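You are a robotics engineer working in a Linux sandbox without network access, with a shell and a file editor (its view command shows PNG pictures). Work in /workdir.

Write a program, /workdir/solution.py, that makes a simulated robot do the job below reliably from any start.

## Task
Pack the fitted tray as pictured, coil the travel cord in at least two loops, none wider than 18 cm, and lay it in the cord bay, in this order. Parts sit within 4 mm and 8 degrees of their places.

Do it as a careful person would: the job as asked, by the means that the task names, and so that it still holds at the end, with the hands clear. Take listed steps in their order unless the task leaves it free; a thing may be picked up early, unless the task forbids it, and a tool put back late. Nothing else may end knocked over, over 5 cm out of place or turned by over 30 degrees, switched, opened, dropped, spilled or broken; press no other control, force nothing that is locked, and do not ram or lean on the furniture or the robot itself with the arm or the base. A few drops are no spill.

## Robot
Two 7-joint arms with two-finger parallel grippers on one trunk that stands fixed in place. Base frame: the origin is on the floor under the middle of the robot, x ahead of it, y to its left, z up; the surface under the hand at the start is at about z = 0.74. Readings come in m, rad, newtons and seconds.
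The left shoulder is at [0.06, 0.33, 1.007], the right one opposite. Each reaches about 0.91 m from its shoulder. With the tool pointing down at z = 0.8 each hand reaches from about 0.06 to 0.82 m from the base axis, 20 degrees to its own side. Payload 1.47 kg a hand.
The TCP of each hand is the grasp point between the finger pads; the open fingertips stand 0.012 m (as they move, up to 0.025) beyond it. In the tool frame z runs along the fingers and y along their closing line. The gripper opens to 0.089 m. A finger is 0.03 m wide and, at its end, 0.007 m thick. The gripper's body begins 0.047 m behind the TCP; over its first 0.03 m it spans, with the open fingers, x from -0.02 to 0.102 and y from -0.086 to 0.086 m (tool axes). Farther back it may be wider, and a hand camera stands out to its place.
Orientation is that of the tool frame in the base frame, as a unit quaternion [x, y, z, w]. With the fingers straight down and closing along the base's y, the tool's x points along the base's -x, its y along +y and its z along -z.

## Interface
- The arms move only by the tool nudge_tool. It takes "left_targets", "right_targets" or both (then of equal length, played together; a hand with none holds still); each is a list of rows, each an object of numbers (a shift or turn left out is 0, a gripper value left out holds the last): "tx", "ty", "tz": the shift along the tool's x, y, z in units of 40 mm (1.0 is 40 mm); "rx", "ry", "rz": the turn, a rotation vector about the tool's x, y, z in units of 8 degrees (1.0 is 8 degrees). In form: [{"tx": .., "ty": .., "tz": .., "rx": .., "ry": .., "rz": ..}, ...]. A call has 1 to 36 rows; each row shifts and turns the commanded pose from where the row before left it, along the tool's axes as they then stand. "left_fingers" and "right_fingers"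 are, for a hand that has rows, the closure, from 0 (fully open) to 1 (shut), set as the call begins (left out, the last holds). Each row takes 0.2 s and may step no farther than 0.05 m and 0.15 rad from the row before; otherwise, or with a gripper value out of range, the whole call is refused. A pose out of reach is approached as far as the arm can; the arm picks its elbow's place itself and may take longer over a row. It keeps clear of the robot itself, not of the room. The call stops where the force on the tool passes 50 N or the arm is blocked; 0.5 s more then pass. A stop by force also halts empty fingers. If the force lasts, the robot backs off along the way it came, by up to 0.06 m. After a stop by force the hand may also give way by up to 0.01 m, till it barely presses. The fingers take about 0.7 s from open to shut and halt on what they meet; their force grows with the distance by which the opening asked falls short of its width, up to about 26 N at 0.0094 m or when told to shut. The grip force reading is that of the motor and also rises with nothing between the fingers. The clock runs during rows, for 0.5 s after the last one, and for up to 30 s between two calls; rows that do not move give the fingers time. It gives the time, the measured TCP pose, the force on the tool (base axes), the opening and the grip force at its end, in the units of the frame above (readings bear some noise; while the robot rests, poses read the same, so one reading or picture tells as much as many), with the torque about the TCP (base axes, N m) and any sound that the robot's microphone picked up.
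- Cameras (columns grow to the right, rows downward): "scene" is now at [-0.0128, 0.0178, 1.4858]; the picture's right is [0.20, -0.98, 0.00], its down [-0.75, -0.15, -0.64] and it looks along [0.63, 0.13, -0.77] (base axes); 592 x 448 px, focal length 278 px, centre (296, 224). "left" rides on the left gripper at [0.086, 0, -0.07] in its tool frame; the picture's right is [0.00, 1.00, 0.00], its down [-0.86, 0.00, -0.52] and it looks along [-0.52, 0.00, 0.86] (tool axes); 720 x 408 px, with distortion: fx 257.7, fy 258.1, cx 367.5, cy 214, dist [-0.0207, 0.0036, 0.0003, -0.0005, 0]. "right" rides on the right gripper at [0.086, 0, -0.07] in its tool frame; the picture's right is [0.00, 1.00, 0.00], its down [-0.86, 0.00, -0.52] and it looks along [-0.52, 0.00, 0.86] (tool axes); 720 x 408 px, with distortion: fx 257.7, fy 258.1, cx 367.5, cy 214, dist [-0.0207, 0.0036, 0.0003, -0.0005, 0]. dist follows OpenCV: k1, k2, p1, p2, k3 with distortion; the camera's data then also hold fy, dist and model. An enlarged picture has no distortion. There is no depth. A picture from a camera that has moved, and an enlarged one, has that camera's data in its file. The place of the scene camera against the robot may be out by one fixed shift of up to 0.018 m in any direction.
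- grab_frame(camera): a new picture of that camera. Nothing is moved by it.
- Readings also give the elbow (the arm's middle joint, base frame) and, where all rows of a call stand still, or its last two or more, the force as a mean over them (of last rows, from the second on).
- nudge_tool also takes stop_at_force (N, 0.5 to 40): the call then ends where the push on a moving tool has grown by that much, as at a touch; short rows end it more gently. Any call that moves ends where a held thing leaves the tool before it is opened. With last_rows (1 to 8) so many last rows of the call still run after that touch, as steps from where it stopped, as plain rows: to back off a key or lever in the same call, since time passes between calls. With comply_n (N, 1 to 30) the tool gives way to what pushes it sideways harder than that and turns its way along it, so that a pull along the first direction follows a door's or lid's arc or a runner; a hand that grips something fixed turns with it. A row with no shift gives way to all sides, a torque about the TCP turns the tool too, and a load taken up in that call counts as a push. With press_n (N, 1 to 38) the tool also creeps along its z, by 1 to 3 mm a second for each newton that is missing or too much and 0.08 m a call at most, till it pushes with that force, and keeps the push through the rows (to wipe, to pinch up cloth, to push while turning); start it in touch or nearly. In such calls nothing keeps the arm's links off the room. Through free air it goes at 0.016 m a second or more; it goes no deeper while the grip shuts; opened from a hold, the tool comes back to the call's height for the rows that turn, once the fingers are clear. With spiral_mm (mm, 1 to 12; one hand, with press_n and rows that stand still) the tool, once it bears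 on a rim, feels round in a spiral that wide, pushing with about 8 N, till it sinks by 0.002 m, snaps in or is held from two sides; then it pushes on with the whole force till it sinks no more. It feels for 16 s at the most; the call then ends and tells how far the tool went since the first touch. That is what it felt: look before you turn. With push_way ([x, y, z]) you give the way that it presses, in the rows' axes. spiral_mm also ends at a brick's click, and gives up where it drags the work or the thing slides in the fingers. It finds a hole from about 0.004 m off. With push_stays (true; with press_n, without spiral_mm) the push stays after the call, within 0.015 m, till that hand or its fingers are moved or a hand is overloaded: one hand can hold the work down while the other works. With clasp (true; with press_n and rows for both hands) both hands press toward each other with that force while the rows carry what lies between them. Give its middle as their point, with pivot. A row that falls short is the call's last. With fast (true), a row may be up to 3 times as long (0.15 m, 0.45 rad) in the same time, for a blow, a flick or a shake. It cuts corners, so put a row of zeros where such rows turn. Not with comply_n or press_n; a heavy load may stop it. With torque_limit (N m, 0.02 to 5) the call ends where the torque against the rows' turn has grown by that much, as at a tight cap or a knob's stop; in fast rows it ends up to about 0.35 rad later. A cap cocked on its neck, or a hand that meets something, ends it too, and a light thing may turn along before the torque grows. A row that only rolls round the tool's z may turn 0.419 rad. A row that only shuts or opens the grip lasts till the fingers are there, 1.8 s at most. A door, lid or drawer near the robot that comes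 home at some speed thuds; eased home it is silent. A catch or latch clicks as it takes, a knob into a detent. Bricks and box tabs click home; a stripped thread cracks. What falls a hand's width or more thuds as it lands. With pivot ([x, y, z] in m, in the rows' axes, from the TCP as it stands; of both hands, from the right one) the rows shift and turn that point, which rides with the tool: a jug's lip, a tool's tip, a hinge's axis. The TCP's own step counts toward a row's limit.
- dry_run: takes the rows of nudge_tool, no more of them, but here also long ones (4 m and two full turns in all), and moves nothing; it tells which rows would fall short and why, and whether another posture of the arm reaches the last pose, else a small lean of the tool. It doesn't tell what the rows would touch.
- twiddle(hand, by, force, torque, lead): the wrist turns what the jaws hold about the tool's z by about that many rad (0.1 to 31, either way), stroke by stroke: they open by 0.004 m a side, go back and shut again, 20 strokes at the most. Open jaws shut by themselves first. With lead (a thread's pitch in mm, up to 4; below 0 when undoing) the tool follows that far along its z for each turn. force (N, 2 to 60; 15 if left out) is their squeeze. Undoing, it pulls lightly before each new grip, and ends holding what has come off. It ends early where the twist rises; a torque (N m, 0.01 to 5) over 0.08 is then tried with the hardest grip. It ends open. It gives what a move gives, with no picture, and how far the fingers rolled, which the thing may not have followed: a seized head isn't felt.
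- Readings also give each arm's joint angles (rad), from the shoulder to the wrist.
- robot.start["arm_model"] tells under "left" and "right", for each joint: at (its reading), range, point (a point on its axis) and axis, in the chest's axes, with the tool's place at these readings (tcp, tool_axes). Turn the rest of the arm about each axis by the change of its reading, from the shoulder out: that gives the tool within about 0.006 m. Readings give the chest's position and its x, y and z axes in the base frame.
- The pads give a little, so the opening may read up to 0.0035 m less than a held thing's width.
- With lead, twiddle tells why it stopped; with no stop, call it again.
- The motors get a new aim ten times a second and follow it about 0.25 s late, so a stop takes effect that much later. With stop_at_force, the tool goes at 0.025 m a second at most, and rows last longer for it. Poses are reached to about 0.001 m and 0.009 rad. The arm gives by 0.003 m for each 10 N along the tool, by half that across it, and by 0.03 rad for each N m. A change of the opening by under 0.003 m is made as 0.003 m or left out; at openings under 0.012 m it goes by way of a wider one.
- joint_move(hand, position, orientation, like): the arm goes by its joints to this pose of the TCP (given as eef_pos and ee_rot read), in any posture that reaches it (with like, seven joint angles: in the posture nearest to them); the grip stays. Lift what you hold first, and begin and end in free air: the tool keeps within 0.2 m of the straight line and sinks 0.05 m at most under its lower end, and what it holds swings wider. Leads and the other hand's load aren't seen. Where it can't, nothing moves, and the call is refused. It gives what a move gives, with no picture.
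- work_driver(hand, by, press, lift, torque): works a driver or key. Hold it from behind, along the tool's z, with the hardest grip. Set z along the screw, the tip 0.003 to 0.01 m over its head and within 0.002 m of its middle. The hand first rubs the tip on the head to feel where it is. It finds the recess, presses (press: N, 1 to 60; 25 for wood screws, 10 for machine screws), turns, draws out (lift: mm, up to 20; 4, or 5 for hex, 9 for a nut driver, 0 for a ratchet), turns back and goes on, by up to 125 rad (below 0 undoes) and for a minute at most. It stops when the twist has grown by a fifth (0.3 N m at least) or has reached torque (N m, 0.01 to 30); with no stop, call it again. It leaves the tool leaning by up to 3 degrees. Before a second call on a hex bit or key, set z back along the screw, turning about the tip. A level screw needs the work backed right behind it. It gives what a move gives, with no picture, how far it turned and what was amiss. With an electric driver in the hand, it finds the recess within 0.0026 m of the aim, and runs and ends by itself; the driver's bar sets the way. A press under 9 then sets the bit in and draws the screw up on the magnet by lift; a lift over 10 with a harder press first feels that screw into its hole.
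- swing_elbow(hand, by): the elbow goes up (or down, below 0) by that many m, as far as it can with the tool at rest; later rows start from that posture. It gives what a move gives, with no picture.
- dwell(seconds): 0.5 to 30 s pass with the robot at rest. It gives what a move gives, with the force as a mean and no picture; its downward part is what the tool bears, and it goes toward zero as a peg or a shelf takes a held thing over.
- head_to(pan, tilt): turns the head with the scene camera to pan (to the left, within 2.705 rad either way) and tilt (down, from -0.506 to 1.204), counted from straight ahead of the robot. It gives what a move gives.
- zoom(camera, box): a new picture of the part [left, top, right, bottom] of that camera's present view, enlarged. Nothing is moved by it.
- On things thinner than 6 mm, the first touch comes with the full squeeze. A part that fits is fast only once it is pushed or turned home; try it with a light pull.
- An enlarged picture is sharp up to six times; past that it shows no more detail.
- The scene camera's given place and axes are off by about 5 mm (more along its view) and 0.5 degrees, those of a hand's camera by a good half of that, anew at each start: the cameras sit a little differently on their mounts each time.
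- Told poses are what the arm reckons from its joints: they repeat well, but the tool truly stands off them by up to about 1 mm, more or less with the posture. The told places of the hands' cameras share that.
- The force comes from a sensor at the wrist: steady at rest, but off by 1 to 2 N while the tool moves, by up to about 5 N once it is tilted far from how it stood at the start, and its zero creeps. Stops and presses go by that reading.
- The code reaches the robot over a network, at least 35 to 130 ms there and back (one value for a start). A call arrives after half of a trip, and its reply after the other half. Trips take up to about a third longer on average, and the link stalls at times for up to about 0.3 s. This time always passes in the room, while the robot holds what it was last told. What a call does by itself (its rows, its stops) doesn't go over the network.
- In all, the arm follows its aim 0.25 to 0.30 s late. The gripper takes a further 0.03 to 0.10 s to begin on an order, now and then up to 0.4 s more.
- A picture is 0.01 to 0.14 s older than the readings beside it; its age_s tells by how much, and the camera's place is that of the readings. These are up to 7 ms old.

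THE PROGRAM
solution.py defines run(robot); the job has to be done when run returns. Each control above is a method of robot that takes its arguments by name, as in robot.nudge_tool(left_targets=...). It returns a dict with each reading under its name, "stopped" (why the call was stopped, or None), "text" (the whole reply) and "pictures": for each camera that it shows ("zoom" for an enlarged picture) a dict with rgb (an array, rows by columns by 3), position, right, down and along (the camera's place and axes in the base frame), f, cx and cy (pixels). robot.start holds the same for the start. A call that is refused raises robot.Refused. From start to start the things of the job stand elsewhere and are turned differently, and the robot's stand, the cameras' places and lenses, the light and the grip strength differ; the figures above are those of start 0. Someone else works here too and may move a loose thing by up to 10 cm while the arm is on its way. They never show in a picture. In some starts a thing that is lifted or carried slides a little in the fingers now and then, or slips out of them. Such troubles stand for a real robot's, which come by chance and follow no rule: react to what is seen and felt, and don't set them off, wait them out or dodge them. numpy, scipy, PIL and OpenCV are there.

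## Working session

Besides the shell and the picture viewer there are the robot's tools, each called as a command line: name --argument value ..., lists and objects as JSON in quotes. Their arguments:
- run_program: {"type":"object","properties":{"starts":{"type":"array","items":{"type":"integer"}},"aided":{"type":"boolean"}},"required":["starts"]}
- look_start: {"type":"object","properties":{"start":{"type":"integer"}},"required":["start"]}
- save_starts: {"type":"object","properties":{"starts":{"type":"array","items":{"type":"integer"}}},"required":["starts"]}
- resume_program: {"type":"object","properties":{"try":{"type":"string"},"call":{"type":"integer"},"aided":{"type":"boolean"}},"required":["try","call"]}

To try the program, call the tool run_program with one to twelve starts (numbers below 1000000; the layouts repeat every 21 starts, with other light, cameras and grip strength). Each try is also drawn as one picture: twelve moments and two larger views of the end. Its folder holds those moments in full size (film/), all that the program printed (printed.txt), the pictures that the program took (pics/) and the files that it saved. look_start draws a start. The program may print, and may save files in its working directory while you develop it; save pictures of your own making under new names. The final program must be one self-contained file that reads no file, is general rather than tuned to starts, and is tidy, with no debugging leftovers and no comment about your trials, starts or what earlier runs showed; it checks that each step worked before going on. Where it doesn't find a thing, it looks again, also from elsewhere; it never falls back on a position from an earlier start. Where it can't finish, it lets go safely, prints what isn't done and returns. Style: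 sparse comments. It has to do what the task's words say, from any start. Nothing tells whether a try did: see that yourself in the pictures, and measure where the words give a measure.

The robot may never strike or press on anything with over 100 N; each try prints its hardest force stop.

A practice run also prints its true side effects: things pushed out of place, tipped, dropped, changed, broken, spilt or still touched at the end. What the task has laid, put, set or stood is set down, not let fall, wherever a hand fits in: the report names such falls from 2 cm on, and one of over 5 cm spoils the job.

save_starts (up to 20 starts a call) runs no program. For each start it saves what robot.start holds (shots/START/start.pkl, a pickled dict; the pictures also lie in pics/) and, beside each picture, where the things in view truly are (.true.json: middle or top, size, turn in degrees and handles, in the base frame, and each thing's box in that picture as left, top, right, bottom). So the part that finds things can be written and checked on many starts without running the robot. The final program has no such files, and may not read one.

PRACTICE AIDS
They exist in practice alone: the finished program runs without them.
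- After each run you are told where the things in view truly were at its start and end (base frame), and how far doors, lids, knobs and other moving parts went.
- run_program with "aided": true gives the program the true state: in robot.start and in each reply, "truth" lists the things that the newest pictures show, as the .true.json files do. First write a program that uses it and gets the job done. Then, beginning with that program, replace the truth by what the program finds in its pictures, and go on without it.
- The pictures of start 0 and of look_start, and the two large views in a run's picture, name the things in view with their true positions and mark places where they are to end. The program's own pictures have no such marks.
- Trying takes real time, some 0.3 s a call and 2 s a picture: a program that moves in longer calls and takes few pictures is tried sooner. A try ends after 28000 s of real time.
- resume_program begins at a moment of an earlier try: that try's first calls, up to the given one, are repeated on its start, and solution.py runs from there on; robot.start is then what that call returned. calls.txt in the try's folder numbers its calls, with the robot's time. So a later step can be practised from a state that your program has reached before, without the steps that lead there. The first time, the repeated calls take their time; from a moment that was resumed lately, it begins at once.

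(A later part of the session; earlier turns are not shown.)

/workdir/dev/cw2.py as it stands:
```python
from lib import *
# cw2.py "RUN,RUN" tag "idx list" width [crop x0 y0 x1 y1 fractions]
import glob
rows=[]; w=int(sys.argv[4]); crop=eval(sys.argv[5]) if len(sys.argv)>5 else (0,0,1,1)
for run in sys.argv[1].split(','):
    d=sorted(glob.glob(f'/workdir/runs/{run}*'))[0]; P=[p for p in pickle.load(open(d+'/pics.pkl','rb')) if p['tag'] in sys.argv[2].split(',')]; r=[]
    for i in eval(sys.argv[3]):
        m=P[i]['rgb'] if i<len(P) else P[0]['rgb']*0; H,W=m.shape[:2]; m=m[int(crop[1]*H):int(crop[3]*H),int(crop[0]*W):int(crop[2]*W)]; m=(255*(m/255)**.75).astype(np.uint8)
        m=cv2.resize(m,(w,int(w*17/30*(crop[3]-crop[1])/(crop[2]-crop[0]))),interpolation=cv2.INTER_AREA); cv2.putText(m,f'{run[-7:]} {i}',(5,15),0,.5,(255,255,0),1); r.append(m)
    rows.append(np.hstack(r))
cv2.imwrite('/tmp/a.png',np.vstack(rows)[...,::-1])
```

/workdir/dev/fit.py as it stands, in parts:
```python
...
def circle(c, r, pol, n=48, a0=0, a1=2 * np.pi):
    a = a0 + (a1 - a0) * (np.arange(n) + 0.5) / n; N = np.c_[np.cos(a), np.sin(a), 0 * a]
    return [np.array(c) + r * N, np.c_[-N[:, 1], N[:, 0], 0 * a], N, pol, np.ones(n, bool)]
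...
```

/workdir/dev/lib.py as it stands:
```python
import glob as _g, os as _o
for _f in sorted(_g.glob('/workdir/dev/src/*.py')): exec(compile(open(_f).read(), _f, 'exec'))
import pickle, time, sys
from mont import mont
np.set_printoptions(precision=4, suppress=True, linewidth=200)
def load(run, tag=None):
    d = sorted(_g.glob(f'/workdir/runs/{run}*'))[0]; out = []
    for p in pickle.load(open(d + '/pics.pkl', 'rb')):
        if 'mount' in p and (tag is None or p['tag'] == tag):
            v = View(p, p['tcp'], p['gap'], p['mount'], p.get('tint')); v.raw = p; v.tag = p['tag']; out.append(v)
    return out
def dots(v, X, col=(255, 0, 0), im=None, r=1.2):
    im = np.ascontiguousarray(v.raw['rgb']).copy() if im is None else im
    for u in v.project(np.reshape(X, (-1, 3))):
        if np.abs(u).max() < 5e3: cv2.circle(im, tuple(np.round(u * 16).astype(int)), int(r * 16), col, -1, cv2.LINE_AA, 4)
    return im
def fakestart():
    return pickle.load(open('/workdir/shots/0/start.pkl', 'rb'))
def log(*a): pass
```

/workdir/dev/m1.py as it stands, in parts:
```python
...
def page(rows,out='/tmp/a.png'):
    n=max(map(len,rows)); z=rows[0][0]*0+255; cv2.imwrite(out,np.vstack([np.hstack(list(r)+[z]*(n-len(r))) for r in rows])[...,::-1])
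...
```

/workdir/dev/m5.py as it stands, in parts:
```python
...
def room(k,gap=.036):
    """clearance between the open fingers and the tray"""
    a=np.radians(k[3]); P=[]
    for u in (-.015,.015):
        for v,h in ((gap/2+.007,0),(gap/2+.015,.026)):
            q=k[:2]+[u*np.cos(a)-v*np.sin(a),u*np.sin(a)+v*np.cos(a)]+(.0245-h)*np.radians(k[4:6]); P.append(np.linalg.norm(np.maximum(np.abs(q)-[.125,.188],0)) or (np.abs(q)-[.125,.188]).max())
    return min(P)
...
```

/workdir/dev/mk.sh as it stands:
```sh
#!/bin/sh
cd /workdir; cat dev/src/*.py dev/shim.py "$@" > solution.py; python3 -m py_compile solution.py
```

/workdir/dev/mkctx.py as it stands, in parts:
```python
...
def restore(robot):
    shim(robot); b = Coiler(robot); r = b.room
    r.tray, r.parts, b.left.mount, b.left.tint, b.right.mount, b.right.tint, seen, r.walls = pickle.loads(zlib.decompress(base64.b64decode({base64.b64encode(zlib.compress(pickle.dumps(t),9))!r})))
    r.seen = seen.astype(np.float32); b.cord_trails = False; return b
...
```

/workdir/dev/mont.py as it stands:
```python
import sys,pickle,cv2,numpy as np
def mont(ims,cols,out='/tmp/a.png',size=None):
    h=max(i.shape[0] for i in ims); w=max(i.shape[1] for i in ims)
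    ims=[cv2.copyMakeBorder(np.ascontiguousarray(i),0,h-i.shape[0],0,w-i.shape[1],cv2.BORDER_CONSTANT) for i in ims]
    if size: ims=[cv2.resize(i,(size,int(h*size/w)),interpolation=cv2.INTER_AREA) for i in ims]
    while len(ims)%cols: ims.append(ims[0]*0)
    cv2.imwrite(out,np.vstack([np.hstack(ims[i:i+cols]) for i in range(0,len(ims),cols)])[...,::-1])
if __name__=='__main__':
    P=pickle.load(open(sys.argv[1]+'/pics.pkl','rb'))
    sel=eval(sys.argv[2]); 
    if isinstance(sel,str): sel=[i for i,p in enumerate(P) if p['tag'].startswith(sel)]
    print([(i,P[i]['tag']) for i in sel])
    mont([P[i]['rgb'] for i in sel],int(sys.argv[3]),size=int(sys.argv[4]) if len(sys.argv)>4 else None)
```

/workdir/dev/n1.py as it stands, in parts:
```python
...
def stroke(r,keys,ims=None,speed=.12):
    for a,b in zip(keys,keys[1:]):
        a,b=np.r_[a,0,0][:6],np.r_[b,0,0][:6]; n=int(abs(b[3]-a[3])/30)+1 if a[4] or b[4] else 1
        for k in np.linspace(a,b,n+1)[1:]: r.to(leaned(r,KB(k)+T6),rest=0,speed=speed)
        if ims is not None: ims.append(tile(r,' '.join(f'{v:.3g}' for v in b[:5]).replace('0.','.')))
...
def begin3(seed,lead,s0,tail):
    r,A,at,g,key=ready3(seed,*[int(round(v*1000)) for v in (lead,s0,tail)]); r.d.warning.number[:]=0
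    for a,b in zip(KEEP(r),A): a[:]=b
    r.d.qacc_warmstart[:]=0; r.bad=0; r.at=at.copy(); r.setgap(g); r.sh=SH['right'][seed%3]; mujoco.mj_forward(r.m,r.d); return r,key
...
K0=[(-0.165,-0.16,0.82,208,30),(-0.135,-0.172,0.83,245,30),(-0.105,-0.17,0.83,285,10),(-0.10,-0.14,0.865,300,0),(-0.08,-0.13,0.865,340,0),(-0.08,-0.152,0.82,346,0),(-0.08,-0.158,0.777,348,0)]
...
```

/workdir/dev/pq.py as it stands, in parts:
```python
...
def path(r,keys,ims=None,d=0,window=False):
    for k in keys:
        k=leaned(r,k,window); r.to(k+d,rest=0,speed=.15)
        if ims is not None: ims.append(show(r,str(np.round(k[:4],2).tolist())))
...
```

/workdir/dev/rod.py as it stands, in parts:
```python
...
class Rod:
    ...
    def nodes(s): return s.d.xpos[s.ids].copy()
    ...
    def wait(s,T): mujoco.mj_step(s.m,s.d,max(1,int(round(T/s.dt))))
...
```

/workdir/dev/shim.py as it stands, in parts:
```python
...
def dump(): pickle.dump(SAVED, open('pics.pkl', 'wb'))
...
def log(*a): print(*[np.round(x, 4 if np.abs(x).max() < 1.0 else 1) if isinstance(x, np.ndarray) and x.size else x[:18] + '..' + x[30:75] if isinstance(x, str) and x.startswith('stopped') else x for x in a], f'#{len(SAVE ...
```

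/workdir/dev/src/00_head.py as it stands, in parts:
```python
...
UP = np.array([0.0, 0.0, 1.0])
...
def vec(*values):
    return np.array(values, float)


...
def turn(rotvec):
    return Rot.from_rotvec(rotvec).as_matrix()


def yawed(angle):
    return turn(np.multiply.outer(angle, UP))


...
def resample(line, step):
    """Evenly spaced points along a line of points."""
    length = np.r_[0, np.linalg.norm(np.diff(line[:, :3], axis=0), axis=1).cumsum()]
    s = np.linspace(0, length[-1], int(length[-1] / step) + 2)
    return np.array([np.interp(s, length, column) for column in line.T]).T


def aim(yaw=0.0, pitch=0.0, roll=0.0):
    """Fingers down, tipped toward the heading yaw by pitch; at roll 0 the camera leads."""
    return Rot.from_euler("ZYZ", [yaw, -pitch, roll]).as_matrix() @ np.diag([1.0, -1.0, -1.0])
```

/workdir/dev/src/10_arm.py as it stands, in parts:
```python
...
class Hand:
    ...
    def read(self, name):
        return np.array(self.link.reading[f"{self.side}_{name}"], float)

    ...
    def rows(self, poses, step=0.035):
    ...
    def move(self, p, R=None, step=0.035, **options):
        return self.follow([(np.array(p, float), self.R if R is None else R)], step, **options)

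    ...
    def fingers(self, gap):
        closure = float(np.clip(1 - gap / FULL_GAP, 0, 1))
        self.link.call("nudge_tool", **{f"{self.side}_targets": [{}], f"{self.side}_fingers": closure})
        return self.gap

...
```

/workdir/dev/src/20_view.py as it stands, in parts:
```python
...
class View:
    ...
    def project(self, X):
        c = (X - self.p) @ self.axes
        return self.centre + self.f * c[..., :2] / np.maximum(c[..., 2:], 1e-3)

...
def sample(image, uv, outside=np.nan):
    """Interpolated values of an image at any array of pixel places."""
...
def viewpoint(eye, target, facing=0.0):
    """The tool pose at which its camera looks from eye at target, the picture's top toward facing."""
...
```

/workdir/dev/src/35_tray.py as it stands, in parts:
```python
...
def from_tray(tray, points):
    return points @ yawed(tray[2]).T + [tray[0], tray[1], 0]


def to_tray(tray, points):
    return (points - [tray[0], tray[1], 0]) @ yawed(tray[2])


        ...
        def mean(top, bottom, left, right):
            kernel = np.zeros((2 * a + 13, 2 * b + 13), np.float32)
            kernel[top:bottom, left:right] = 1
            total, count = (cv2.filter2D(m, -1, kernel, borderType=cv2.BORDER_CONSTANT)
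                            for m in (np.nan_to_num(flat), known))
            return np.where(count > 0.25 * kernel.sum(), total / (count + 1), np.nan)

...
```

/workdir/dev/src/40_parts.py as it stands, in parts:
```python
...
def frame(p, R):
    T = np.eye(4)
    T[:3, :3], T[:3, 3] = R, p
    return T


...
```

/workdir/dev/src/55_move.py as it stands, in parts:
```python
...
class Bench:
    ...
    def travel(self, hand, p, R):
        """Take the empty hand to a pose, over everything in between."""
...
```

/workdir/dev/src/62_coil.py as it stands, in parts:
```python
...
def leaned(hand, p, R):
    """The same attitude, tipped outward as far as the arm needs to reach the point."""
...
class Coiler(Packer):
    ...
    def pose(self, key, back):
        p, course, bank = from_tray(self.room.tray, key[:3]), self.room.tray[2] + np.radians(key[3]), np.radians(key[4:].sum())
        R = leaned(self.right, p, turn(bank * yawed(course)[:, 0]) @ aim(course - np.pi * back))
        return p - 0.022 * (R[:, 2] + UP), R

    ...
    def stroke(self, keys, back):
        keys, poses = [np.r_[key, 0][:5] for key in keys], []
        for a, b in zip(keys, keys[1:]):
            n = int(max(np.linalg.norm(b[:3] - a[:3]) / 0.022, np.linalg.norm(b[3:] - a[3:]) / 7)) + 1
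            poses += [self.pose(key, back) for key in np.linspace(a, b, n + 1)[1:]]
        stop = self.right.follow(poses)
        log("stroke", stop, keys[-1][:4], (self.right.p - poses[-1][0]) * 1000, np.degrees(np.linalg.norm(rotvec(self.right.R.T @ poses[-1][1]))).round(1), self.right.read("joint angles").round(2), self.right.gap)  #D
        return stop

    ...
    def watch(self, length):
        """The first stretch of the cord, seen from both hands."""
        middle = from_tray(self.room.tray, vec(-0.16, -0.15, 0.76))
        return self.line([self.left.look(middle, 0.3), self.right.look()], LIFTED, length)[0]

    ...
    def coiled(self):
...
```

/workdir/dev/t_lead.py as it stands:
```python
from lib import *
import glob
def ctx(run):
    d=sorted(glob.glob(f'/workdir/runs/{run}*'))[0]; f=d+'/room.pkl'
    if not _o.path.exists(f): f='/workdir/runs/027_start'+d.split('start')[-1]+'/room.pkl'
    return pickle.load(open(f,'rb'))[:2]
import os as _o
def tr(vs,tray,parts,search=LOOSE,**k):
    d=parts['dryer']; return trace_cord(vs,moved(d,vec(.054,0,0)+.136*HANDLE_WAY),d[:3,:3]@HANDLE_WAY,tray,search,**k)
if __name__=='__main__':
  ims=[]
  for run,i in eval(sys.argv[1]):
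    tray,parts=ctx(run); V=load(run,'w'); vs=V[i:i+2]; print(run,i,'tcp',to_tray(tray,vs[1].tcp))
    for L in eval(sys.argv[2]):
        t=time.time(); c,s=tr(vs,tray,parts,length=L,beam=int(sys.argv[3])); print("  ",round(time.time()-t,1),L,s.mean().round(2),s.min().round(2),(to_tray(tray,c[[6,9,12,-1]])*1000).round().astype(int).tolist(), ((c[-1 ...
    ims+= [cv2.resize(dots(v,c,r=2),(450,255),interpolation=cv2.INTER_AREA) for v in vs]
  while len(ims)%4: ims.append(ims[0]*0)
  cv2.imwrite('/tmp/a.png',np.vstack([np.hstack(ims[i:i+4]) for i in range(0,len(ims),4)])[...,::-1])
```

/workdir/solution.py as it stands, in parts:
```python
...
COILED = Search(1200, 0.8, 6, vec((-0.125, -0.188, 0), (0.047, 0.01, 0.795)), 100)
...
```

View /tmp/a.png

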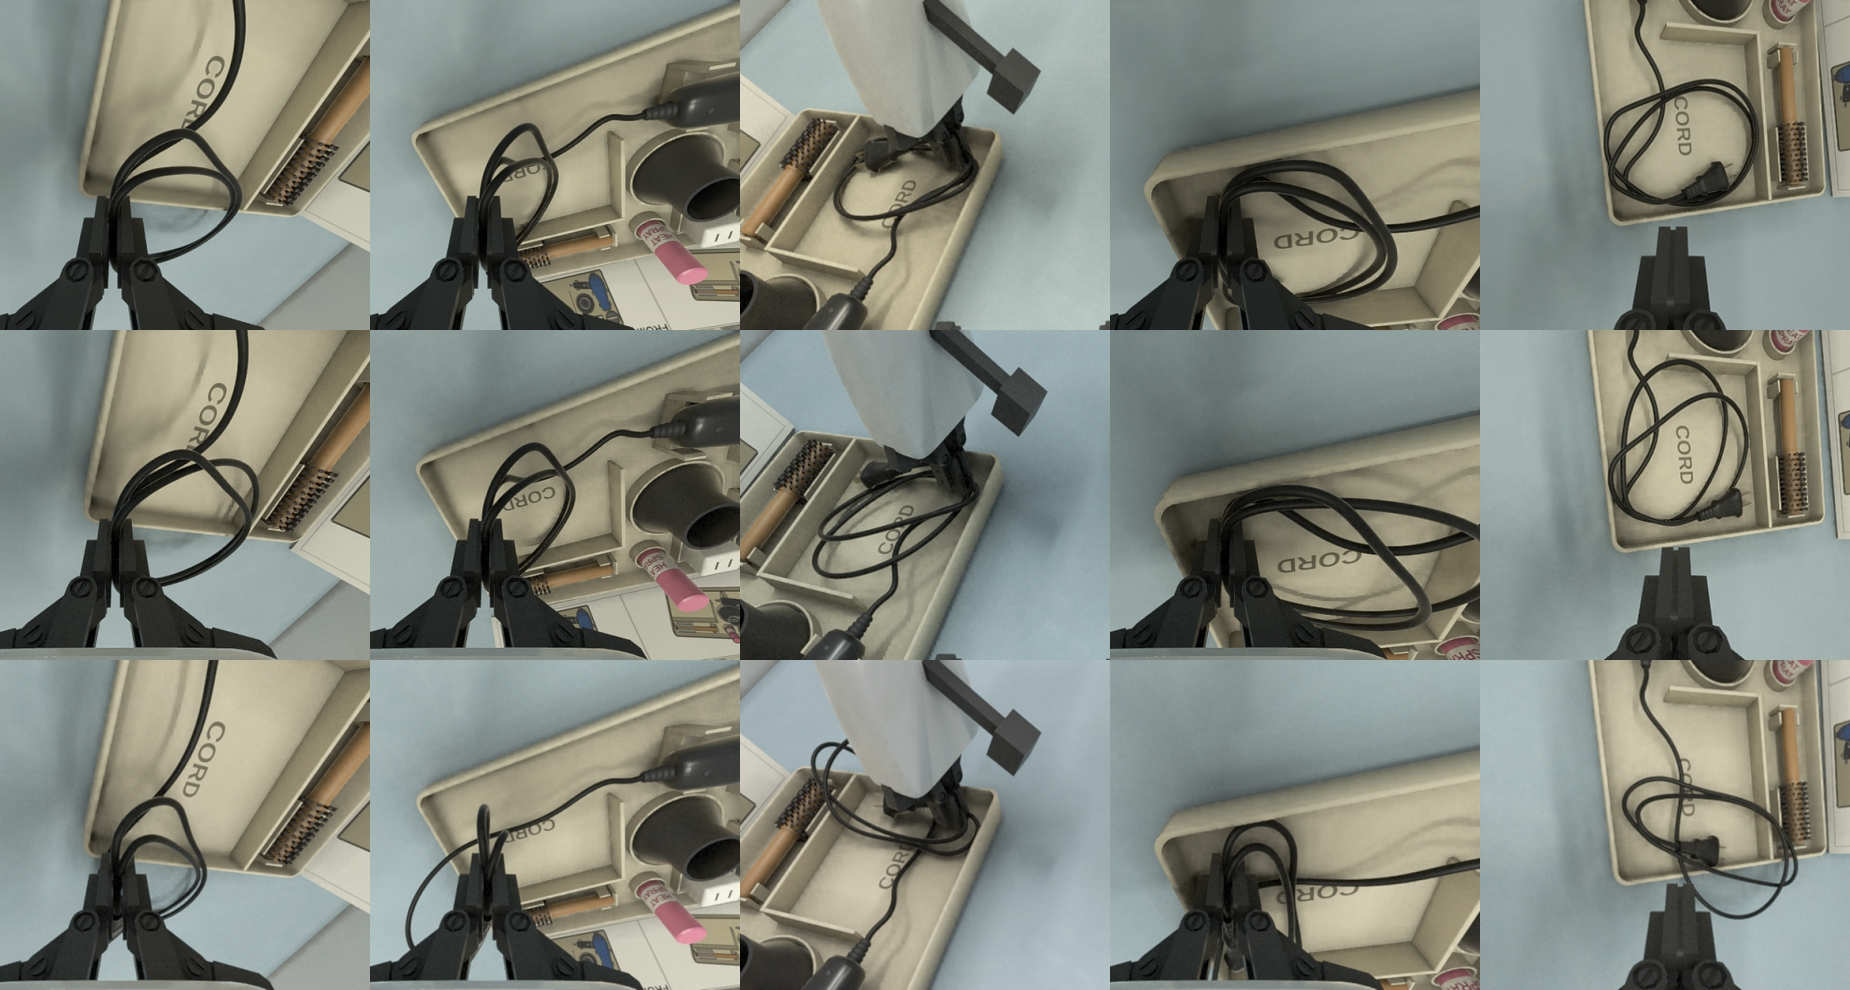

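```bash
cd /workdir; cat > dev/t_z.py <<'E'
import lib
from t_lead import *
ims=[]
for run in sys.argv[1].split(','):
    tray,parts=ctx(run); vs=load(run,'z'); vs=vs[-4:]; f=sorted(glob.glob(f'/workdir/runs/{run}*'))[0]+'/trace_z.npy'
    c=np.load(f) if _o.path.exists(f) else tr(vs,tray,parts,COILED)[0]; P=to_tray(tray,c); S=1500; box=(-.16,.08,-.22,.02); x0,x1,y0,y1=box
    X,Y=np.meshgrid(np.arange(x1,x0,-1/S),np.arange(y1,y0,-1/S),indexing='ij'); v=vs[0]
    im=sample(np.asarray(v.raw['rgb'],np.float32),v.project(from_tray(tray,np.stack([X,Y,0*X+.765],-1))),0); im=(255*(im/255)**.6).astype(np.uint8)
    for i,p in enumerate(P):
        u=(int((y1-p[1])*S),int((x1-p[0])*S)); z=p[2]; cv2.circle(im,u,3,(0,0,255) if z<.757 else (0,200,0) if z<.767 else (255,200,0) if z<.777 else (255,0,0),-1)
    cv2.putText(im,f'{run[-7:]} z{c[:,2].mean():.3f}',(4,14),0,.5,(0,0,0),1); ims.append(im)
    if len(sys.argv)>2: print(run,(c[::5,2]*1000-745).round().astype(int).tolist())
n=min(5,len(ims))
while len(ims)%n: ims.append(ims[0]*0)
cv2.imwrite('/tmp/a.png',np.vstack([np.hstack(ims[i:i+n]) for i in range(0,len(ims),n)])[...,::-1])
E
python3 dev/t_z.py 051_start16,051_start22,047,050,037 1
```

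```text
Traceback (most recent call last):
  File "/workdir/dev/t_z.py", line 6, in <module>
    c=np.load(f) if _o.path.exists(f) else tr(vs,tray,parts,COILED)[0]; P=to_tray(tray,c); S=1500; box=(-.16,.08,-.22,.02); x0,x1,y0,y1=box
                    ^^
NameError: name '_o' is not defined
```

View /tmp/a.png

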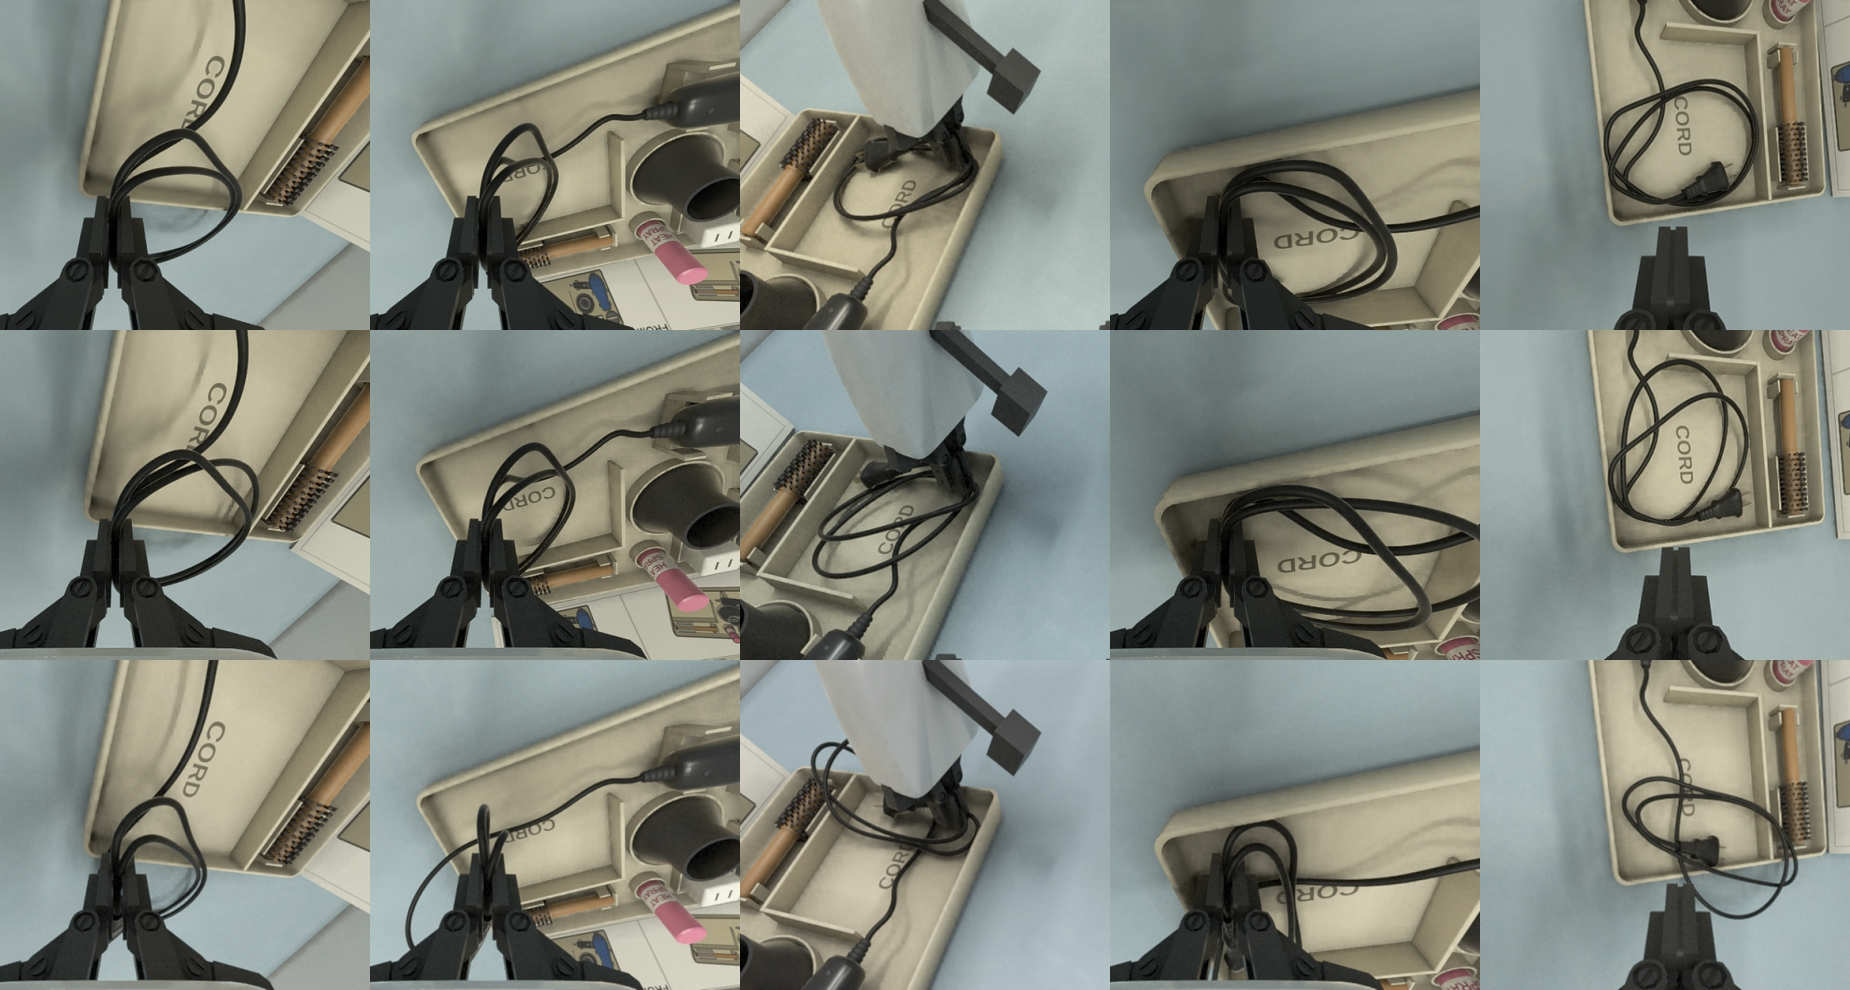

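```bash
cd /workdir; sed -i 's/_o.path/os.path/; s/^import lib$/import lib,os/' dev/t_z.py; rm /tmp/a.png; python3 dev/t_z.py 051_start16,051_start22,047,050,037 1
```

```text
051_start16 [36, 34, 26, 21, 10, 9, 9, 6, 27, 34, 32, 32, 25, 19, 13, 13, 11, 20, 26, 31, 32, 14, 8]
051_start22 [36, 33, 27, 16, 5, 4, 9, 8, 27, 42, 40, 33, 13, 10, 2, 1, 4, 23, 36, 37, 28, 14, 1]
047 [36, 37, 34, 18, 2, 2, 3, 14, 6, 0, 0, 7, 22, 12, 7, 1, 1, 7, 26, 24, 16, 16, 26]
050 [34, 36, 31, 21, 4, 3, 3, 3, 11, 22, 41, 37, 33, 13, 4, 4, 5, 25, 43, 49, 38, 26, 3]
037 [36, 37, 41, 23, 2, -2, -2, -2, -2, -2, -2, -2, -2, -2, -2, -2, -2, -2, -2, -2, -2, -2, -2]
```

View /tmp/a.png

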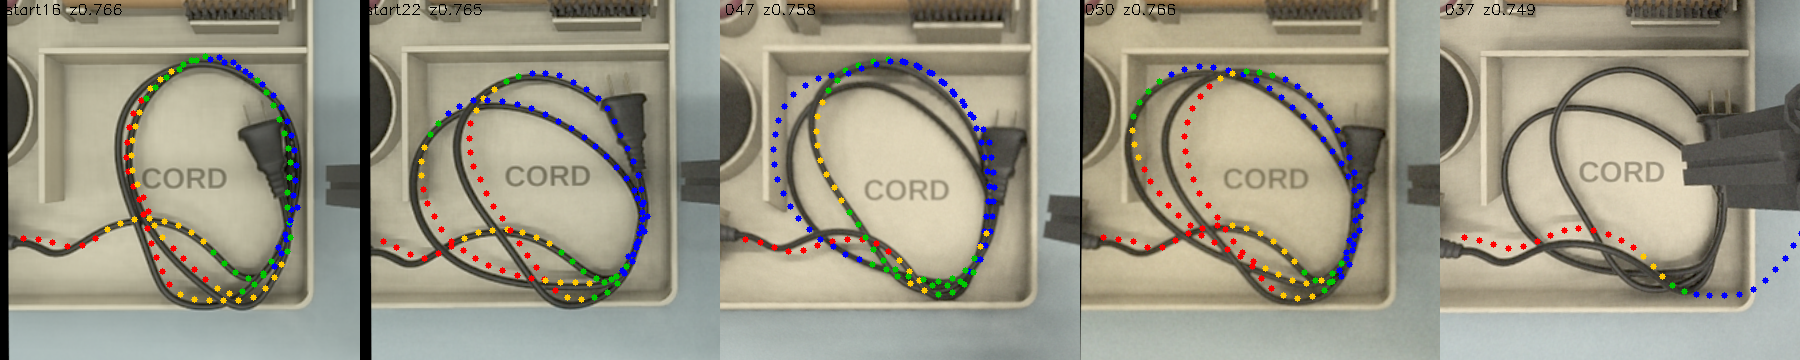

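```bash
cd /workdir; sed -n 1,200p dev/k1.py | cut -c1-260 | head -40; cat dev/cma.py | cut -c1-220; grep -n "def stats" -A8 dev/rod.py | cut -c1-260; grep -n "^TRAY\|^D0\|^D1\|^ROOT" dev/rod.py | cut -c1-250; grep -n "^stroke" runs/051_start22/log.txt | tail -5 | cut -c1-200
```

```text
from l1 import *
from cal2 import res
exec(open('dev/r2.py').read().split("def clamp")[1].split("NAMES=")[0].join(["def clamp",""]))
def world5(seed,spread=1.):
    g=np.random.default_rng(seed); e=lambda v:np.exp(g.normal()*v*spread); n=lambda v:g.normal()*v*spread
    r=Sim(Lg=.143*e(.05),gj=.78*e(.12),mu=.44*e(.15),mutray=.45*e(.25),muc=.7*e(.3),mplug=.0255*e(.15),dr=(n(.1),-.23+n(.06),-.125+n(.04)),dz=-.001,drop=.031,lscale=1.013+n(.004),mroot=2.2,tau=.032,N=int(g.integers(39,44))); seated(r); drag(r,TA,1.5); return r
KEEP=lambda r:(r.d.qpos,r.d.qvel,r.d.eq_active,r.m.eq_data,r.m.eq_obj2id)
@functools.lru_cache(None)
def base(seed):
    r=world5(seed); loop(r,(.36,-.15,.7665,260)); return r,[a.copy() for a in KEEP(r)]
def held(seed,s0,tail):
    r,A=base(seed); r.d.warning.number[:]=0
    for a,b in zip(KEEP(r),A): a[:]=b
    r.d.qacc_warmstart[:]=0; r.bad=0; mujoco.mj_forward(r.m,r.d); r.sh=SH['right'][seed%3]; clamp(r,s0,1.105-tail)
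    r.to(r.at+[0,0,.04,0,0,0],rest=0,speed=.25); r.to([.42,-.19,.88,-85],rest=0,speed=.25); r.to([.52,-.17,.9,75],rest=0,speed=.25); return r
def ground(p,m):
    x,y=(p-TRAY[:2]).T; h=np.where((np.abs(x)<.125+m)&(np.abs(y)<.188+m),.769,.74); h=np.where((np.abs(x+.039)<.082-m)&(np.abs(y+.098)<.086-m),.747,h)
    for c,r,z in (((.01,.048),.04,.775),((.01,.048),.026,.801),((.09,.028),.014,.82),((.085,-.11),.017,.777),((.085,-.155),.017,.777),((-.082,.015),.008,.787),((-.078,.04),.017,.796),((-.07,.07),.018,.796),((-.06,.14),.05,.818),((.01,.14),.04,.818),((.09,.12),
    return h
def clear(K):
    P=np.concatenate([np.linspace(a,b,10) for a,b in zip(K,K[1:])]); pen=0
    for ax,ay in ((.015,.012),(.015,-.012),(-.015,.012),(-.015,-.012)):
        a=np.radians(P[:,3]); q=P[:,:2]+np.c_[ax*np.cos(a)-ay*np.sin(a),ax*np.sin(a)+ay*np.cos(a)]+.0245*np.radians(P[:,4:6])
        pen=np.maximum(pen,ground(q,.005)+.003-(P[:,2]-.0245))
    cam=P[:,:2]-.085*np.c_[np.cos(a),np.sin(a)]; pen=np.maximum(pen,ground(cam,.035)+.008-(P[:,2]+.047-.1*np.radians(np.hypot(*P[:,4:6].T))))
    return 150*np.maximum(pen,0).sum()
NK=6
def keys(x):
    x=np.array(x); K=np.zeros((NK,6)); K[:,:4]=x[2:2+4*NK].reshape(NK,4); l=x[2+4*NK:].reshape(3,2); K[[1,3,5],4:]=l; K[0,4:]=l[0]/2; K[2,4:]=(l[0]+l[1])/2; K[4,4:]=(l[1]+l[2])/2; return K
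def play(x,seed,ims=None,noise=1.,gen=0):
    g=np.random.default_rng(seed+1000*gen); s0,tail=np.clip(x[0],.52,.70),np.clip(x[1],.05,.11); r=held(seed,s0+noise*g.normal()*.010,tail+noise*g.normal()*.008); K=keys(x)
    r.bad+=300*(abs(s0-x[0])+abs(tail-x[1]))+1000*max(0,K[-1,2]-.785)+max(0,np.hypot(*K[-1,4:])-15)+np.maximum(0,K[:,3]-395).sum()+clear(np.r_[[r.at],K])+max(0,.36-(1.105-tail-s0))*300
    K[:,2]=np.maximum(K[:,2],.773)
    if ims is not None: ims.append(show(r))
    path(r,K,ims); r.held=r.score(); r.drop(.02,.6)
    if ims is not None: ims.append(show(r,'%.0f %.0f'%(r.held,r.score())))
    return r
def cost(x,gen):
    out=[]
    for k in range(2):
import numpy as np,time
from multiprocessing import Pool
def cma(fn,x0,sig,gens,lam=16,seed=0,log=None,T=1e9):
    """plain CMA-ES in units of sig"""
    x0=np.array(x0,float); sig=np.array(sig,float); n=len(x0); rng=np.random.default_rng(seed); mu=lam//2
    w=np.log(mu+.5)-np.log(np.arange(1,mu+1)); w/=w.sum(); me=1/(w**2).sum()
    cc=(4+me/n)/(n+4+2*me/n); cs=(me+2)/(n+me+5); c1=2/((n+1.3)**2+me); cm=min(1-c1,2*(me-2+1/me)/((n+2)**2+me)); ds=1+cs+2*max(0,np.sqrt((me-1)/(n+1))-1)
    m=np.zeros(n); C=np.eye(n); s=1.; pc=np.zeros(n); ps=np.zeros(n); chi=np.sqrt(n)*(1-1/(4*n)); best=(1e18,x0); t0=time.time()
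    with Pool(2) as pool:
        for g in range(gens):
            D,B=np.linalg.eigh(C); D=np.sqrt(np.maximum(D,1e-12)); Z=rng.normal(size=(lam,n)); Y=Z*D@B.T; X=x0+(m+s*Y)*sig
            F=np.array(pool.starmap(fn,[(x,g) for x in X],1)); i=np.argsort(F)[:mu]
            if F[i[0]]<best[0]: best=(F[i[0]],X[i[0]])
            y=w@Y[i]; m=m+s*y; ps=(1-cs)*ps+np.sqrt(cs*(2-cs)*me)*(B@(w@Z[i])); pc=(1-cc)*pc+np.sqrt(cc*(2-cc)*me)*y
            C=(1-c1-cm)*C+c1*np.outer(pc,pc)+cm*(Y[i].T*w)@Y[i]; s*=np.exp(cs/ds*(np.linalg.norm(ps)/chi-1))
            print(g,round(F.min(),2),round(float(np.median(F)),2),'s',round(s,2),np.round(x0+m*sig,3).tolist(),flush=True)
            if time.time()-t0>T: break
    return x0+m*sig,best
122:def stats(r):
123-    X=r.nodes(); q,Q=r.frame(); X=np.r_[X,[q+.06*Q[:,0]]]; T=np.diff(X,axis=0); a=np.unwrap(np.arctan2(T[:,1],T[:,0])); c=X-TRAY-[-.039,-.098,0]; w=np.unwrap(np.arctan2(c[:,1],c[:,0]))
124-    out=np.maximum(np.abs(c[3:,0])-.082,np.abs(c[3:,1])-.086)
125-    return dict(turn=round(float(a[-2]-a[0])/2/np.pi,2),wind=round(float(w[-2]-w[0])/2/np.pi,2),out=round(out.max()*1000),nout=int((out>0).sum()),zmax=round((X[5:,2].max()-.74)*1000))
126-def seated(r):
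127-    r.wait(.2); carry(r,D0[0]+D0[1]@gD+[0,-.01,.1],D0[1]@GD,.15); carry(r,[.5,.38,.88],GD); carry(r,D1[0]+gD+[0,0,.07],GD); carry(r,D1[0]+gD,GD,.1); r.wait(.5)
128-def takeplug(r,h='right'):
129-    q,Q=r.frame(); a=np.arctan2(Q[1,0],Q[0,0]); R=aim(a); p=q+.0285*Q[:,0]+[0,0,.018]; r.gap[h]=.027; r.put(h,p,R); r.grip(h); return p,a
130-def yawpath(r,h,keys,speed=.2,ims=None):
4:TRAY=np.array([0.625,0.11,0.])
6:D0=(np.array([.653,.503,.782]),Rot.from_rotvec([.24,.14,-.022]).as_matrix())
7:D1=(np.array([.514,.25,.781]),np.eye(3))
137:stroke None [ -0.2  -0.1   0.8 185.1] [-0.437  -0.5249 -0.2   ] 0.4 [ 0.5  0.4  0.3  2.2 -0.2  0.6  0.9] 0.0043 #94
141:stroke None [ -0.2  -0.1   0.8 200. ] [0.8597 0.2904 0.4496] 0.3 [ 0.6  0.4  0.3  2.  -0.4  0.9  0.8] 0.0043 #96
143:stroke None [ -0.1  -0.2   0.8 285. ] [-0.0846 -0.22   -0.0658] 0.3 [ 0.1  0.3  0.4  2.2 -0.3  0.5 -1. ] 0.0043 #98
144:stroke None [ -0.1  -0.1   0.9 340. ] [0.1291 0.2587 0.3   ] 0.5 [ 0.   0.5  0.6  1.8 -0.4  1.  -2. ] 0.0043 #100
145:stroke None [ -0.1  -0.2   0.8 348. ] [-0.2051  0.4586 -0.7   ] 0.1 [ 0.   0.6  0.6  1.9 -0.5  0.8 -2.1] 0.0043 #102
```

```bash
cd /workdir; cat > dev/n2.py <<'E'
from n1 import *
import lib,pickle
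def overlay(r,v,tray,c=(0,0,1,1)):
    X=r.nodes()-TRAY; q,Q=r.frame(); X=np.r_[X,[q-TRAY+.06*Q[:,0]]]; X=lib.from_tray(tray,lib.resample(X,.005)); im=(255*(v.raw['rgb']/255)**.7).astype(np.uint8)
    for i,u in enumerate(v.project(X)):
        if np.abs(u).max()<3e3: cv2.circle(im,tuple(u.round().astype(int)),2,(255,0,0) if i<42 else (0,200,0) if i<126 else (0,100,255),-1)
    H,W=im.shape[:2]; return cv2.resize(im[int(c[1]*H):int(c[3]*H),int(c[0]*W):int(c[2]*W)],(400,360),interpolation=cv2.INTER_AREA)
if __name__=='__main__':
    run=sys.argv[1]; V=lib.load(run,'w')[-8:]; tray=pickle.load(open(f'runs/{run}/room.pkl','rb'))[0]
    r,key=begin3(int(sys.argv[2]),float(sys.argv[3]),.629,.056); k=lib.to_tray(tray,V[1].tcp); up=(k[0]+.003,k[1]-.004,.80,200,15); rows=[[],[]]
    for i,K in enumerate(([key,up],[up]+K0[:3],K0[2:5],K0[4:])):
        stroke(r,K); r.wait(.4); rows[0].append(overlay(r,V[2*i],tray,(.05,0,.7,1) if i else (.3,0,.95,1))); rows[1].append(overlay(r,V[2*i+1],tray,(.3,0,.95,1)))
    page(rows)
E
python3 dev/n2.py 051_start22 0 .20
```

```text
(no output)
```

View /tmp/a.png

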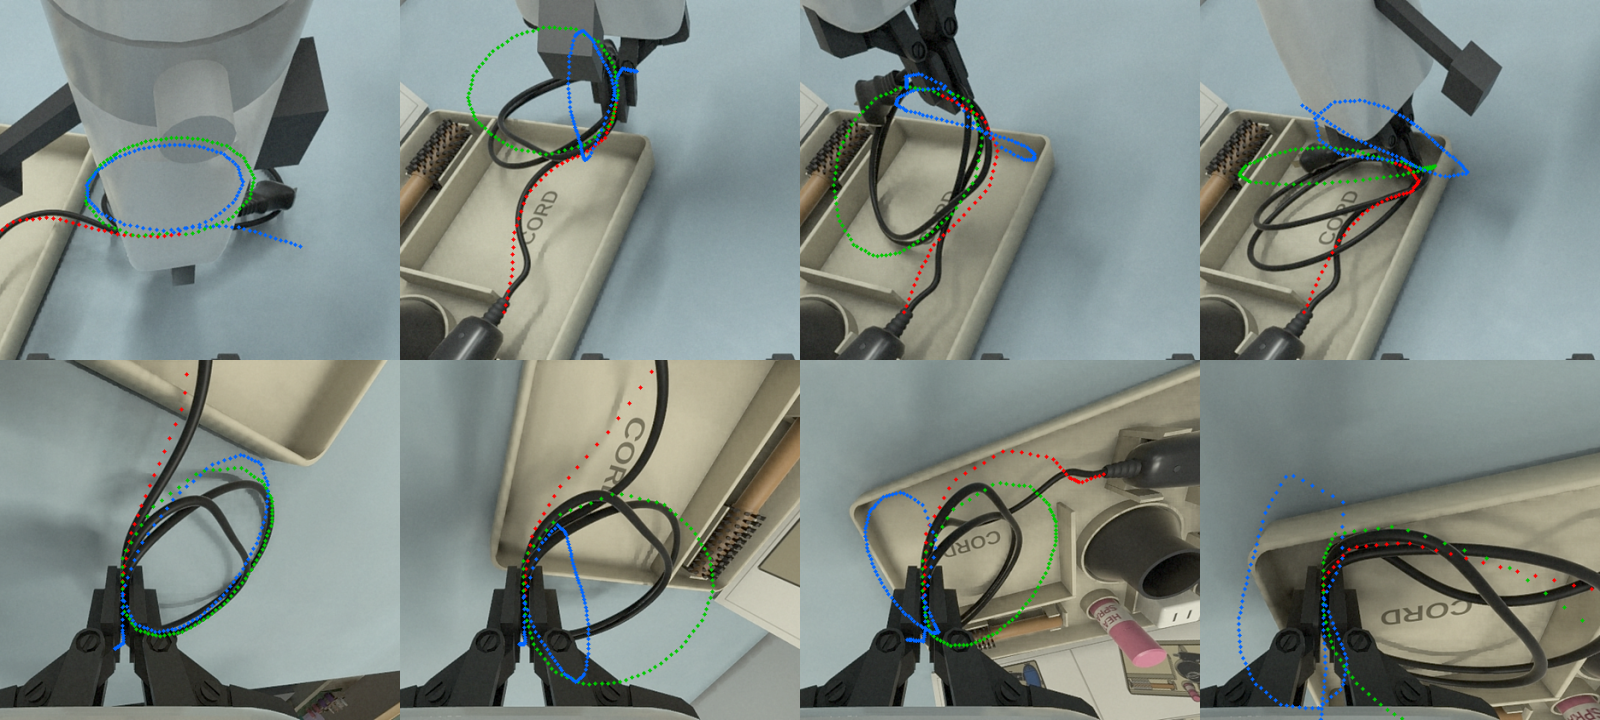

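```bash
cd /workdir; python3 dev/mkctx.py 051_start22; python3 dev/mkctx.py 051_start15; tail -32 runs/051_start22/calls.txt | cut -c1-110 | head -14; python3 - <<'E'
p='dev/src/62_coil.py'; s=open(p).read()
s=s.replace('''        p, course, bank = from_tray(self.room.tray, key[:3]), self.room.tray[2] + np.radians(key[3]), np.radians(key[4:].sum())
        R = leaned(self.right, p, turn(bank * yawed(course)[:, 0]) @ aim(course - np.pi * back))
''','''        p, (course, bank, pitch) = from_tray(self.room.tray, key[:3]), np.radians(np.r_[key, 0, 0][3:6])
        R = Rot.from_euler("ZYX", [self.room.tray[2] + course, -pitch, bank]).as_matrix()
        R = leaned(self.right, p, R @ aim(np.pi * back))
''')
s=s.replace("[np.r_[key, 0][:5] for key in keys]","[np.r_[key, 0, 0][:6] for key in keys]")
open(p,'w').write(s)
E
cat > dev/e_s.py <<'E'
K=[(-.165,-.16,.82,208,30,0),(-.135,-.172,.83,245,30,10),(-.115,-.175,.84,250,0,35),(-.10,-.165,.85,290,0,35),(-.085,-.14,.86,330,0,25),(-.08,-.13,.86,345,0,10),(-.08,-.152,.82,346,0,5),(-.08,-.158,.775,348,0,0)]
LOOKS=(2,3,5,7)
def run(robot):
    b = restore(robot); R, L = b.right, b.left; t=b.room.tray*[1,1,0]; TAG[0]='w'
    try:
        key=np.r_[to_tray(b.room.tray,R.p+.022*(R.R[:,2]+UP)),200,15]; b.watch(.02)
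        if 1:
            TAG[0]='low'; p0,R0=L.p,L.R
            for e,f in (((-.24,.15,.90),100),((-.16,.17,.93),75)):
                b.travel(L,*viewpoint(t+e,t+vec(-.17,-.07,.78),np.radians(f))); b.watch(.02); log(L.p,L.read('joint angles'),L.read('elbow'))
            b.travel(L,p0,R0); TAG[0]='w'
        for i,k in enumerate(K):
            b.stroke([key,k],True); key=k
            if i in LOOKS: b.watch(.02)
        for gap in (0.012, 0.018, 0.026): R.fingers(gap)
        R.move(R.p + 0.03 * UP, step=0.004); R.move(R.p + 0.09 * UP)
        print(b.coiled())
    except Trouble as t: print('gave up', t)
    finally: dump(); keep(b)
E
cat >> dev/shim.py <<'E'
def keep(b): pickle.dump((b.room.tray, b.room.parts, b.left.mount, b.left.tint, b.right.mount, b.right.tint, b.room.seen, b.room.walls), open('room.pkl', 'wb'))
E
sh dev/mk.sh dev/ctx_051_start22.py dev/e_s.py
```

```text
363 676.5 s nudge_tool
364 677.4 s nudge_tool
365 678.9 s nudge_tool
366 680.0 s nudge_tool
367 681.5 s nudge_tool
368 681.6 s zoom
369 681.8 s zoom
370 686.8 s nudge_tool
371 687.0 s zoom
372 687.1 s zoom
373 689.8 s nudge_tool
374 689.9 s zoom
375 690.1 s zoom
376 691.9 s nudge_tool
```

resume_program --try "051_start22" --call 367 --aided true

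```text
start 22: the program ran to its end; ended at 732 s after 40 calls; force stops 0; side effects: none; picture: runs/052_start22/film.png
truly, at the start (base frame, m): blue travel dryer middle [0.731, 0.453, 0.761], turned -92.0 degrees; diffuser bowl middle [0.622, -0.186, 0.768], turned -131.0 degrees; styling nozzle middle [0.857, -0.168, 0.767], turned 81.0 degrees; plug adapter middle [0.474, -0.304, 0.76], turned -165.0 degrees; heat spray middle [0.68, -0.355, 0.775], turned -170.0 degrees; round brush middle [0.755, -0.218, 0.755], turned -90.0 degrees; heat spray cap middle [0.633, -0.273, 0.752], turned 91.0 degrees; travel cord middle [0.511, 0.258, 0.743]; cord bay top [0.586, 0.012, 0.745], turned -90.0 degrees; fitted tray middle [0.625, 0.11, 0.762], turned -90.0 degrees; filter cap middle [0.5, -0.53, 0.752], turned -90.0 degrees; lint filter middle [0.5, -0.44, 0.749], turned -90.0 degrees; outlet grille middle [0.495, -0.85, 0.749], turned -90.0 degrees; fan rotor middle [0.6, -0.53, 0.753], turned -90.0 degrees; travel dryer plug middle [0.465, -0.223, 0.748], turned -180.0 degrees; fan motor middle [0.59, -0.85, 0.771], turned -90.0 degrees
truly, at the end (base frame, m): blue travel dryer middle [0.591, 0.19, 0.781], turned -88.0 degrees; diffuser bowl middle [0.63, 0.152, 0.773], turned -127.0 degrees; styling nozzle middle [0.71, 0.255, 0.772], turned 90.0 degrees; plug adapter middle [0.711, 0.189, 0.765], turned -90.0 degrees; heat spray middle [0.71, 0.132, 0.78], turned -126.0 degrees; round brush middle [0.707, 0.006, 0.761], turned -90.0 degrees; heat spray cap middle [0.71, 0.132, 0.807], turned 121.0 degrees; travel cord middle [0.579, -0.07, 0.779]; cord bay top [0.581, 0.005, 0.745], turned -90.0 degrees; travel dryer plug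 middle [0.62, -0.066, 0.765], turned 23.0 degrees; fitted tray middle [0.62, 0.103, 0.762], turned -90.0 degrees; packing leaflet middle [0.882, 0.104, 0.873], turned -88.0 degrees
False
```

```bash
cd /workdir; cat runs/052_start22/log.txt | cut -c1-170; cat > dev/sv.py <<'E'
import pickle,cv2,numpy as np,sys,glob
P=pickle.load(open(sorted(glob.glob(f'runs/{sys.argv[1]}*'))[0]+'/pics.pkl','rb')); W=[p for p in P if p['tag']=='w'][-2*int(sys.argv[2]):]; Z=[p for p in P if p['tag']=='z']
f=lambda m,c:cv2.resize((255*(m[int(c[1]*m.shape[0]):int(c[3]*m.shape[0]),int(c[0]*m.shape[1]):int(c[2]*m.shape[1])]/255)**.7).astype(np.uint8),(330,290),interpolation=cv2.INTER_AREA)
a=[f(p['rgb'],(0.05,0,.7,1)) for p in W[::2]]+[f(Z[1]['rgb'],(.2,0,.8,.9))]; b=[f(p['rgb'],(.3,0,.95,1)) for p in W[1::2]]+[f(Z[-1]['rgb'],(.2,0,.85,1))]
cv2.imwrite('/tmp/a.png',np.vstack([np.hstack(a),np.hstack(b)])[...,::-1])
E
python3 dev/sv.py 052 5; cp /tmp/a.png /tmp/b.png; python3 dev/cw2.py 052 low "[0,2]" 600
```

```text
[0.3912 0.1476 0.879 ] [ 1.2 -0.5 -0.7  3.   0.8 -0.2  1.2] [0.1 0.4 1.3] #4
[0.431  0.1734 0.8986] [ 0.3 -0.3  0.   2.7  1.1  0.5  0.3] [0.  0.3 1.3] #6
stroke None [ -0.2  -0.2   0.8 208. ] [-0.0593 -0.0656  0.1474] 0.2 [ 0.6  0.4  0.2  2.  -0.7  1.   0.8] 0.0043 #6
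stroke None [ -0.1  -0.2   0.8 245. ] [-1.2 -0.1 -0.9] 0.3 [ 0.6  0.3  0.2  2.1 -0.9  0.9  0.2] 0.0043 #6
stroke None [ -0.1  -0.2   0.8 250. ] [0.2 0.6 1.1] 0.3 [ 0.5  0.8  0.3  1.3 -0.4  1.6 -0.4] 0.0043 #6
stroke None [ -0.1  -0.2   0.8 290. ] [-0.7007 -0.1562 -0.8213] 0.4 [ 0.5  0.6  0.3  1.7 -0.7  1.3 -0.8] 0.0043 #8
stroke None [ -0.1  -0.1   0.9 330. ] [ 0.6 -0.3  1.2] 0.3 [ 0.3  0.4  0.4  2.  -0.8  0.8 -1.4] 0.0043 #10
stroke None [ -0.1  -0.1   0.9 345. ] [ 0.7169  0.0613 -0.2658] 0.2 [ 0.1  0.4  0.6  1.9 -0.5  0.8 -1.9] 0.0043 #10
stroke None [ -0.1  -0.2   0.8 346. ] [-0.3598  0.5904 -0.2163] 0.3 [ 0.   0.5  0.6  1.9 -0.5  0.8 -2. ] 0.0043 #12
stroke None [ -0.1  -0.2   0.8 348. ] [3.6 1.2 7.7] 0.6 [ 0.   0.6  0.6  1.9 -0.5  0.8 -2.1] 0.0043 #12
coiled? 0.64 0.11 turns 1.53 [0.2238] z 0.777 0.795 [ 0.0442 -0.1103  0.7487] #18
```

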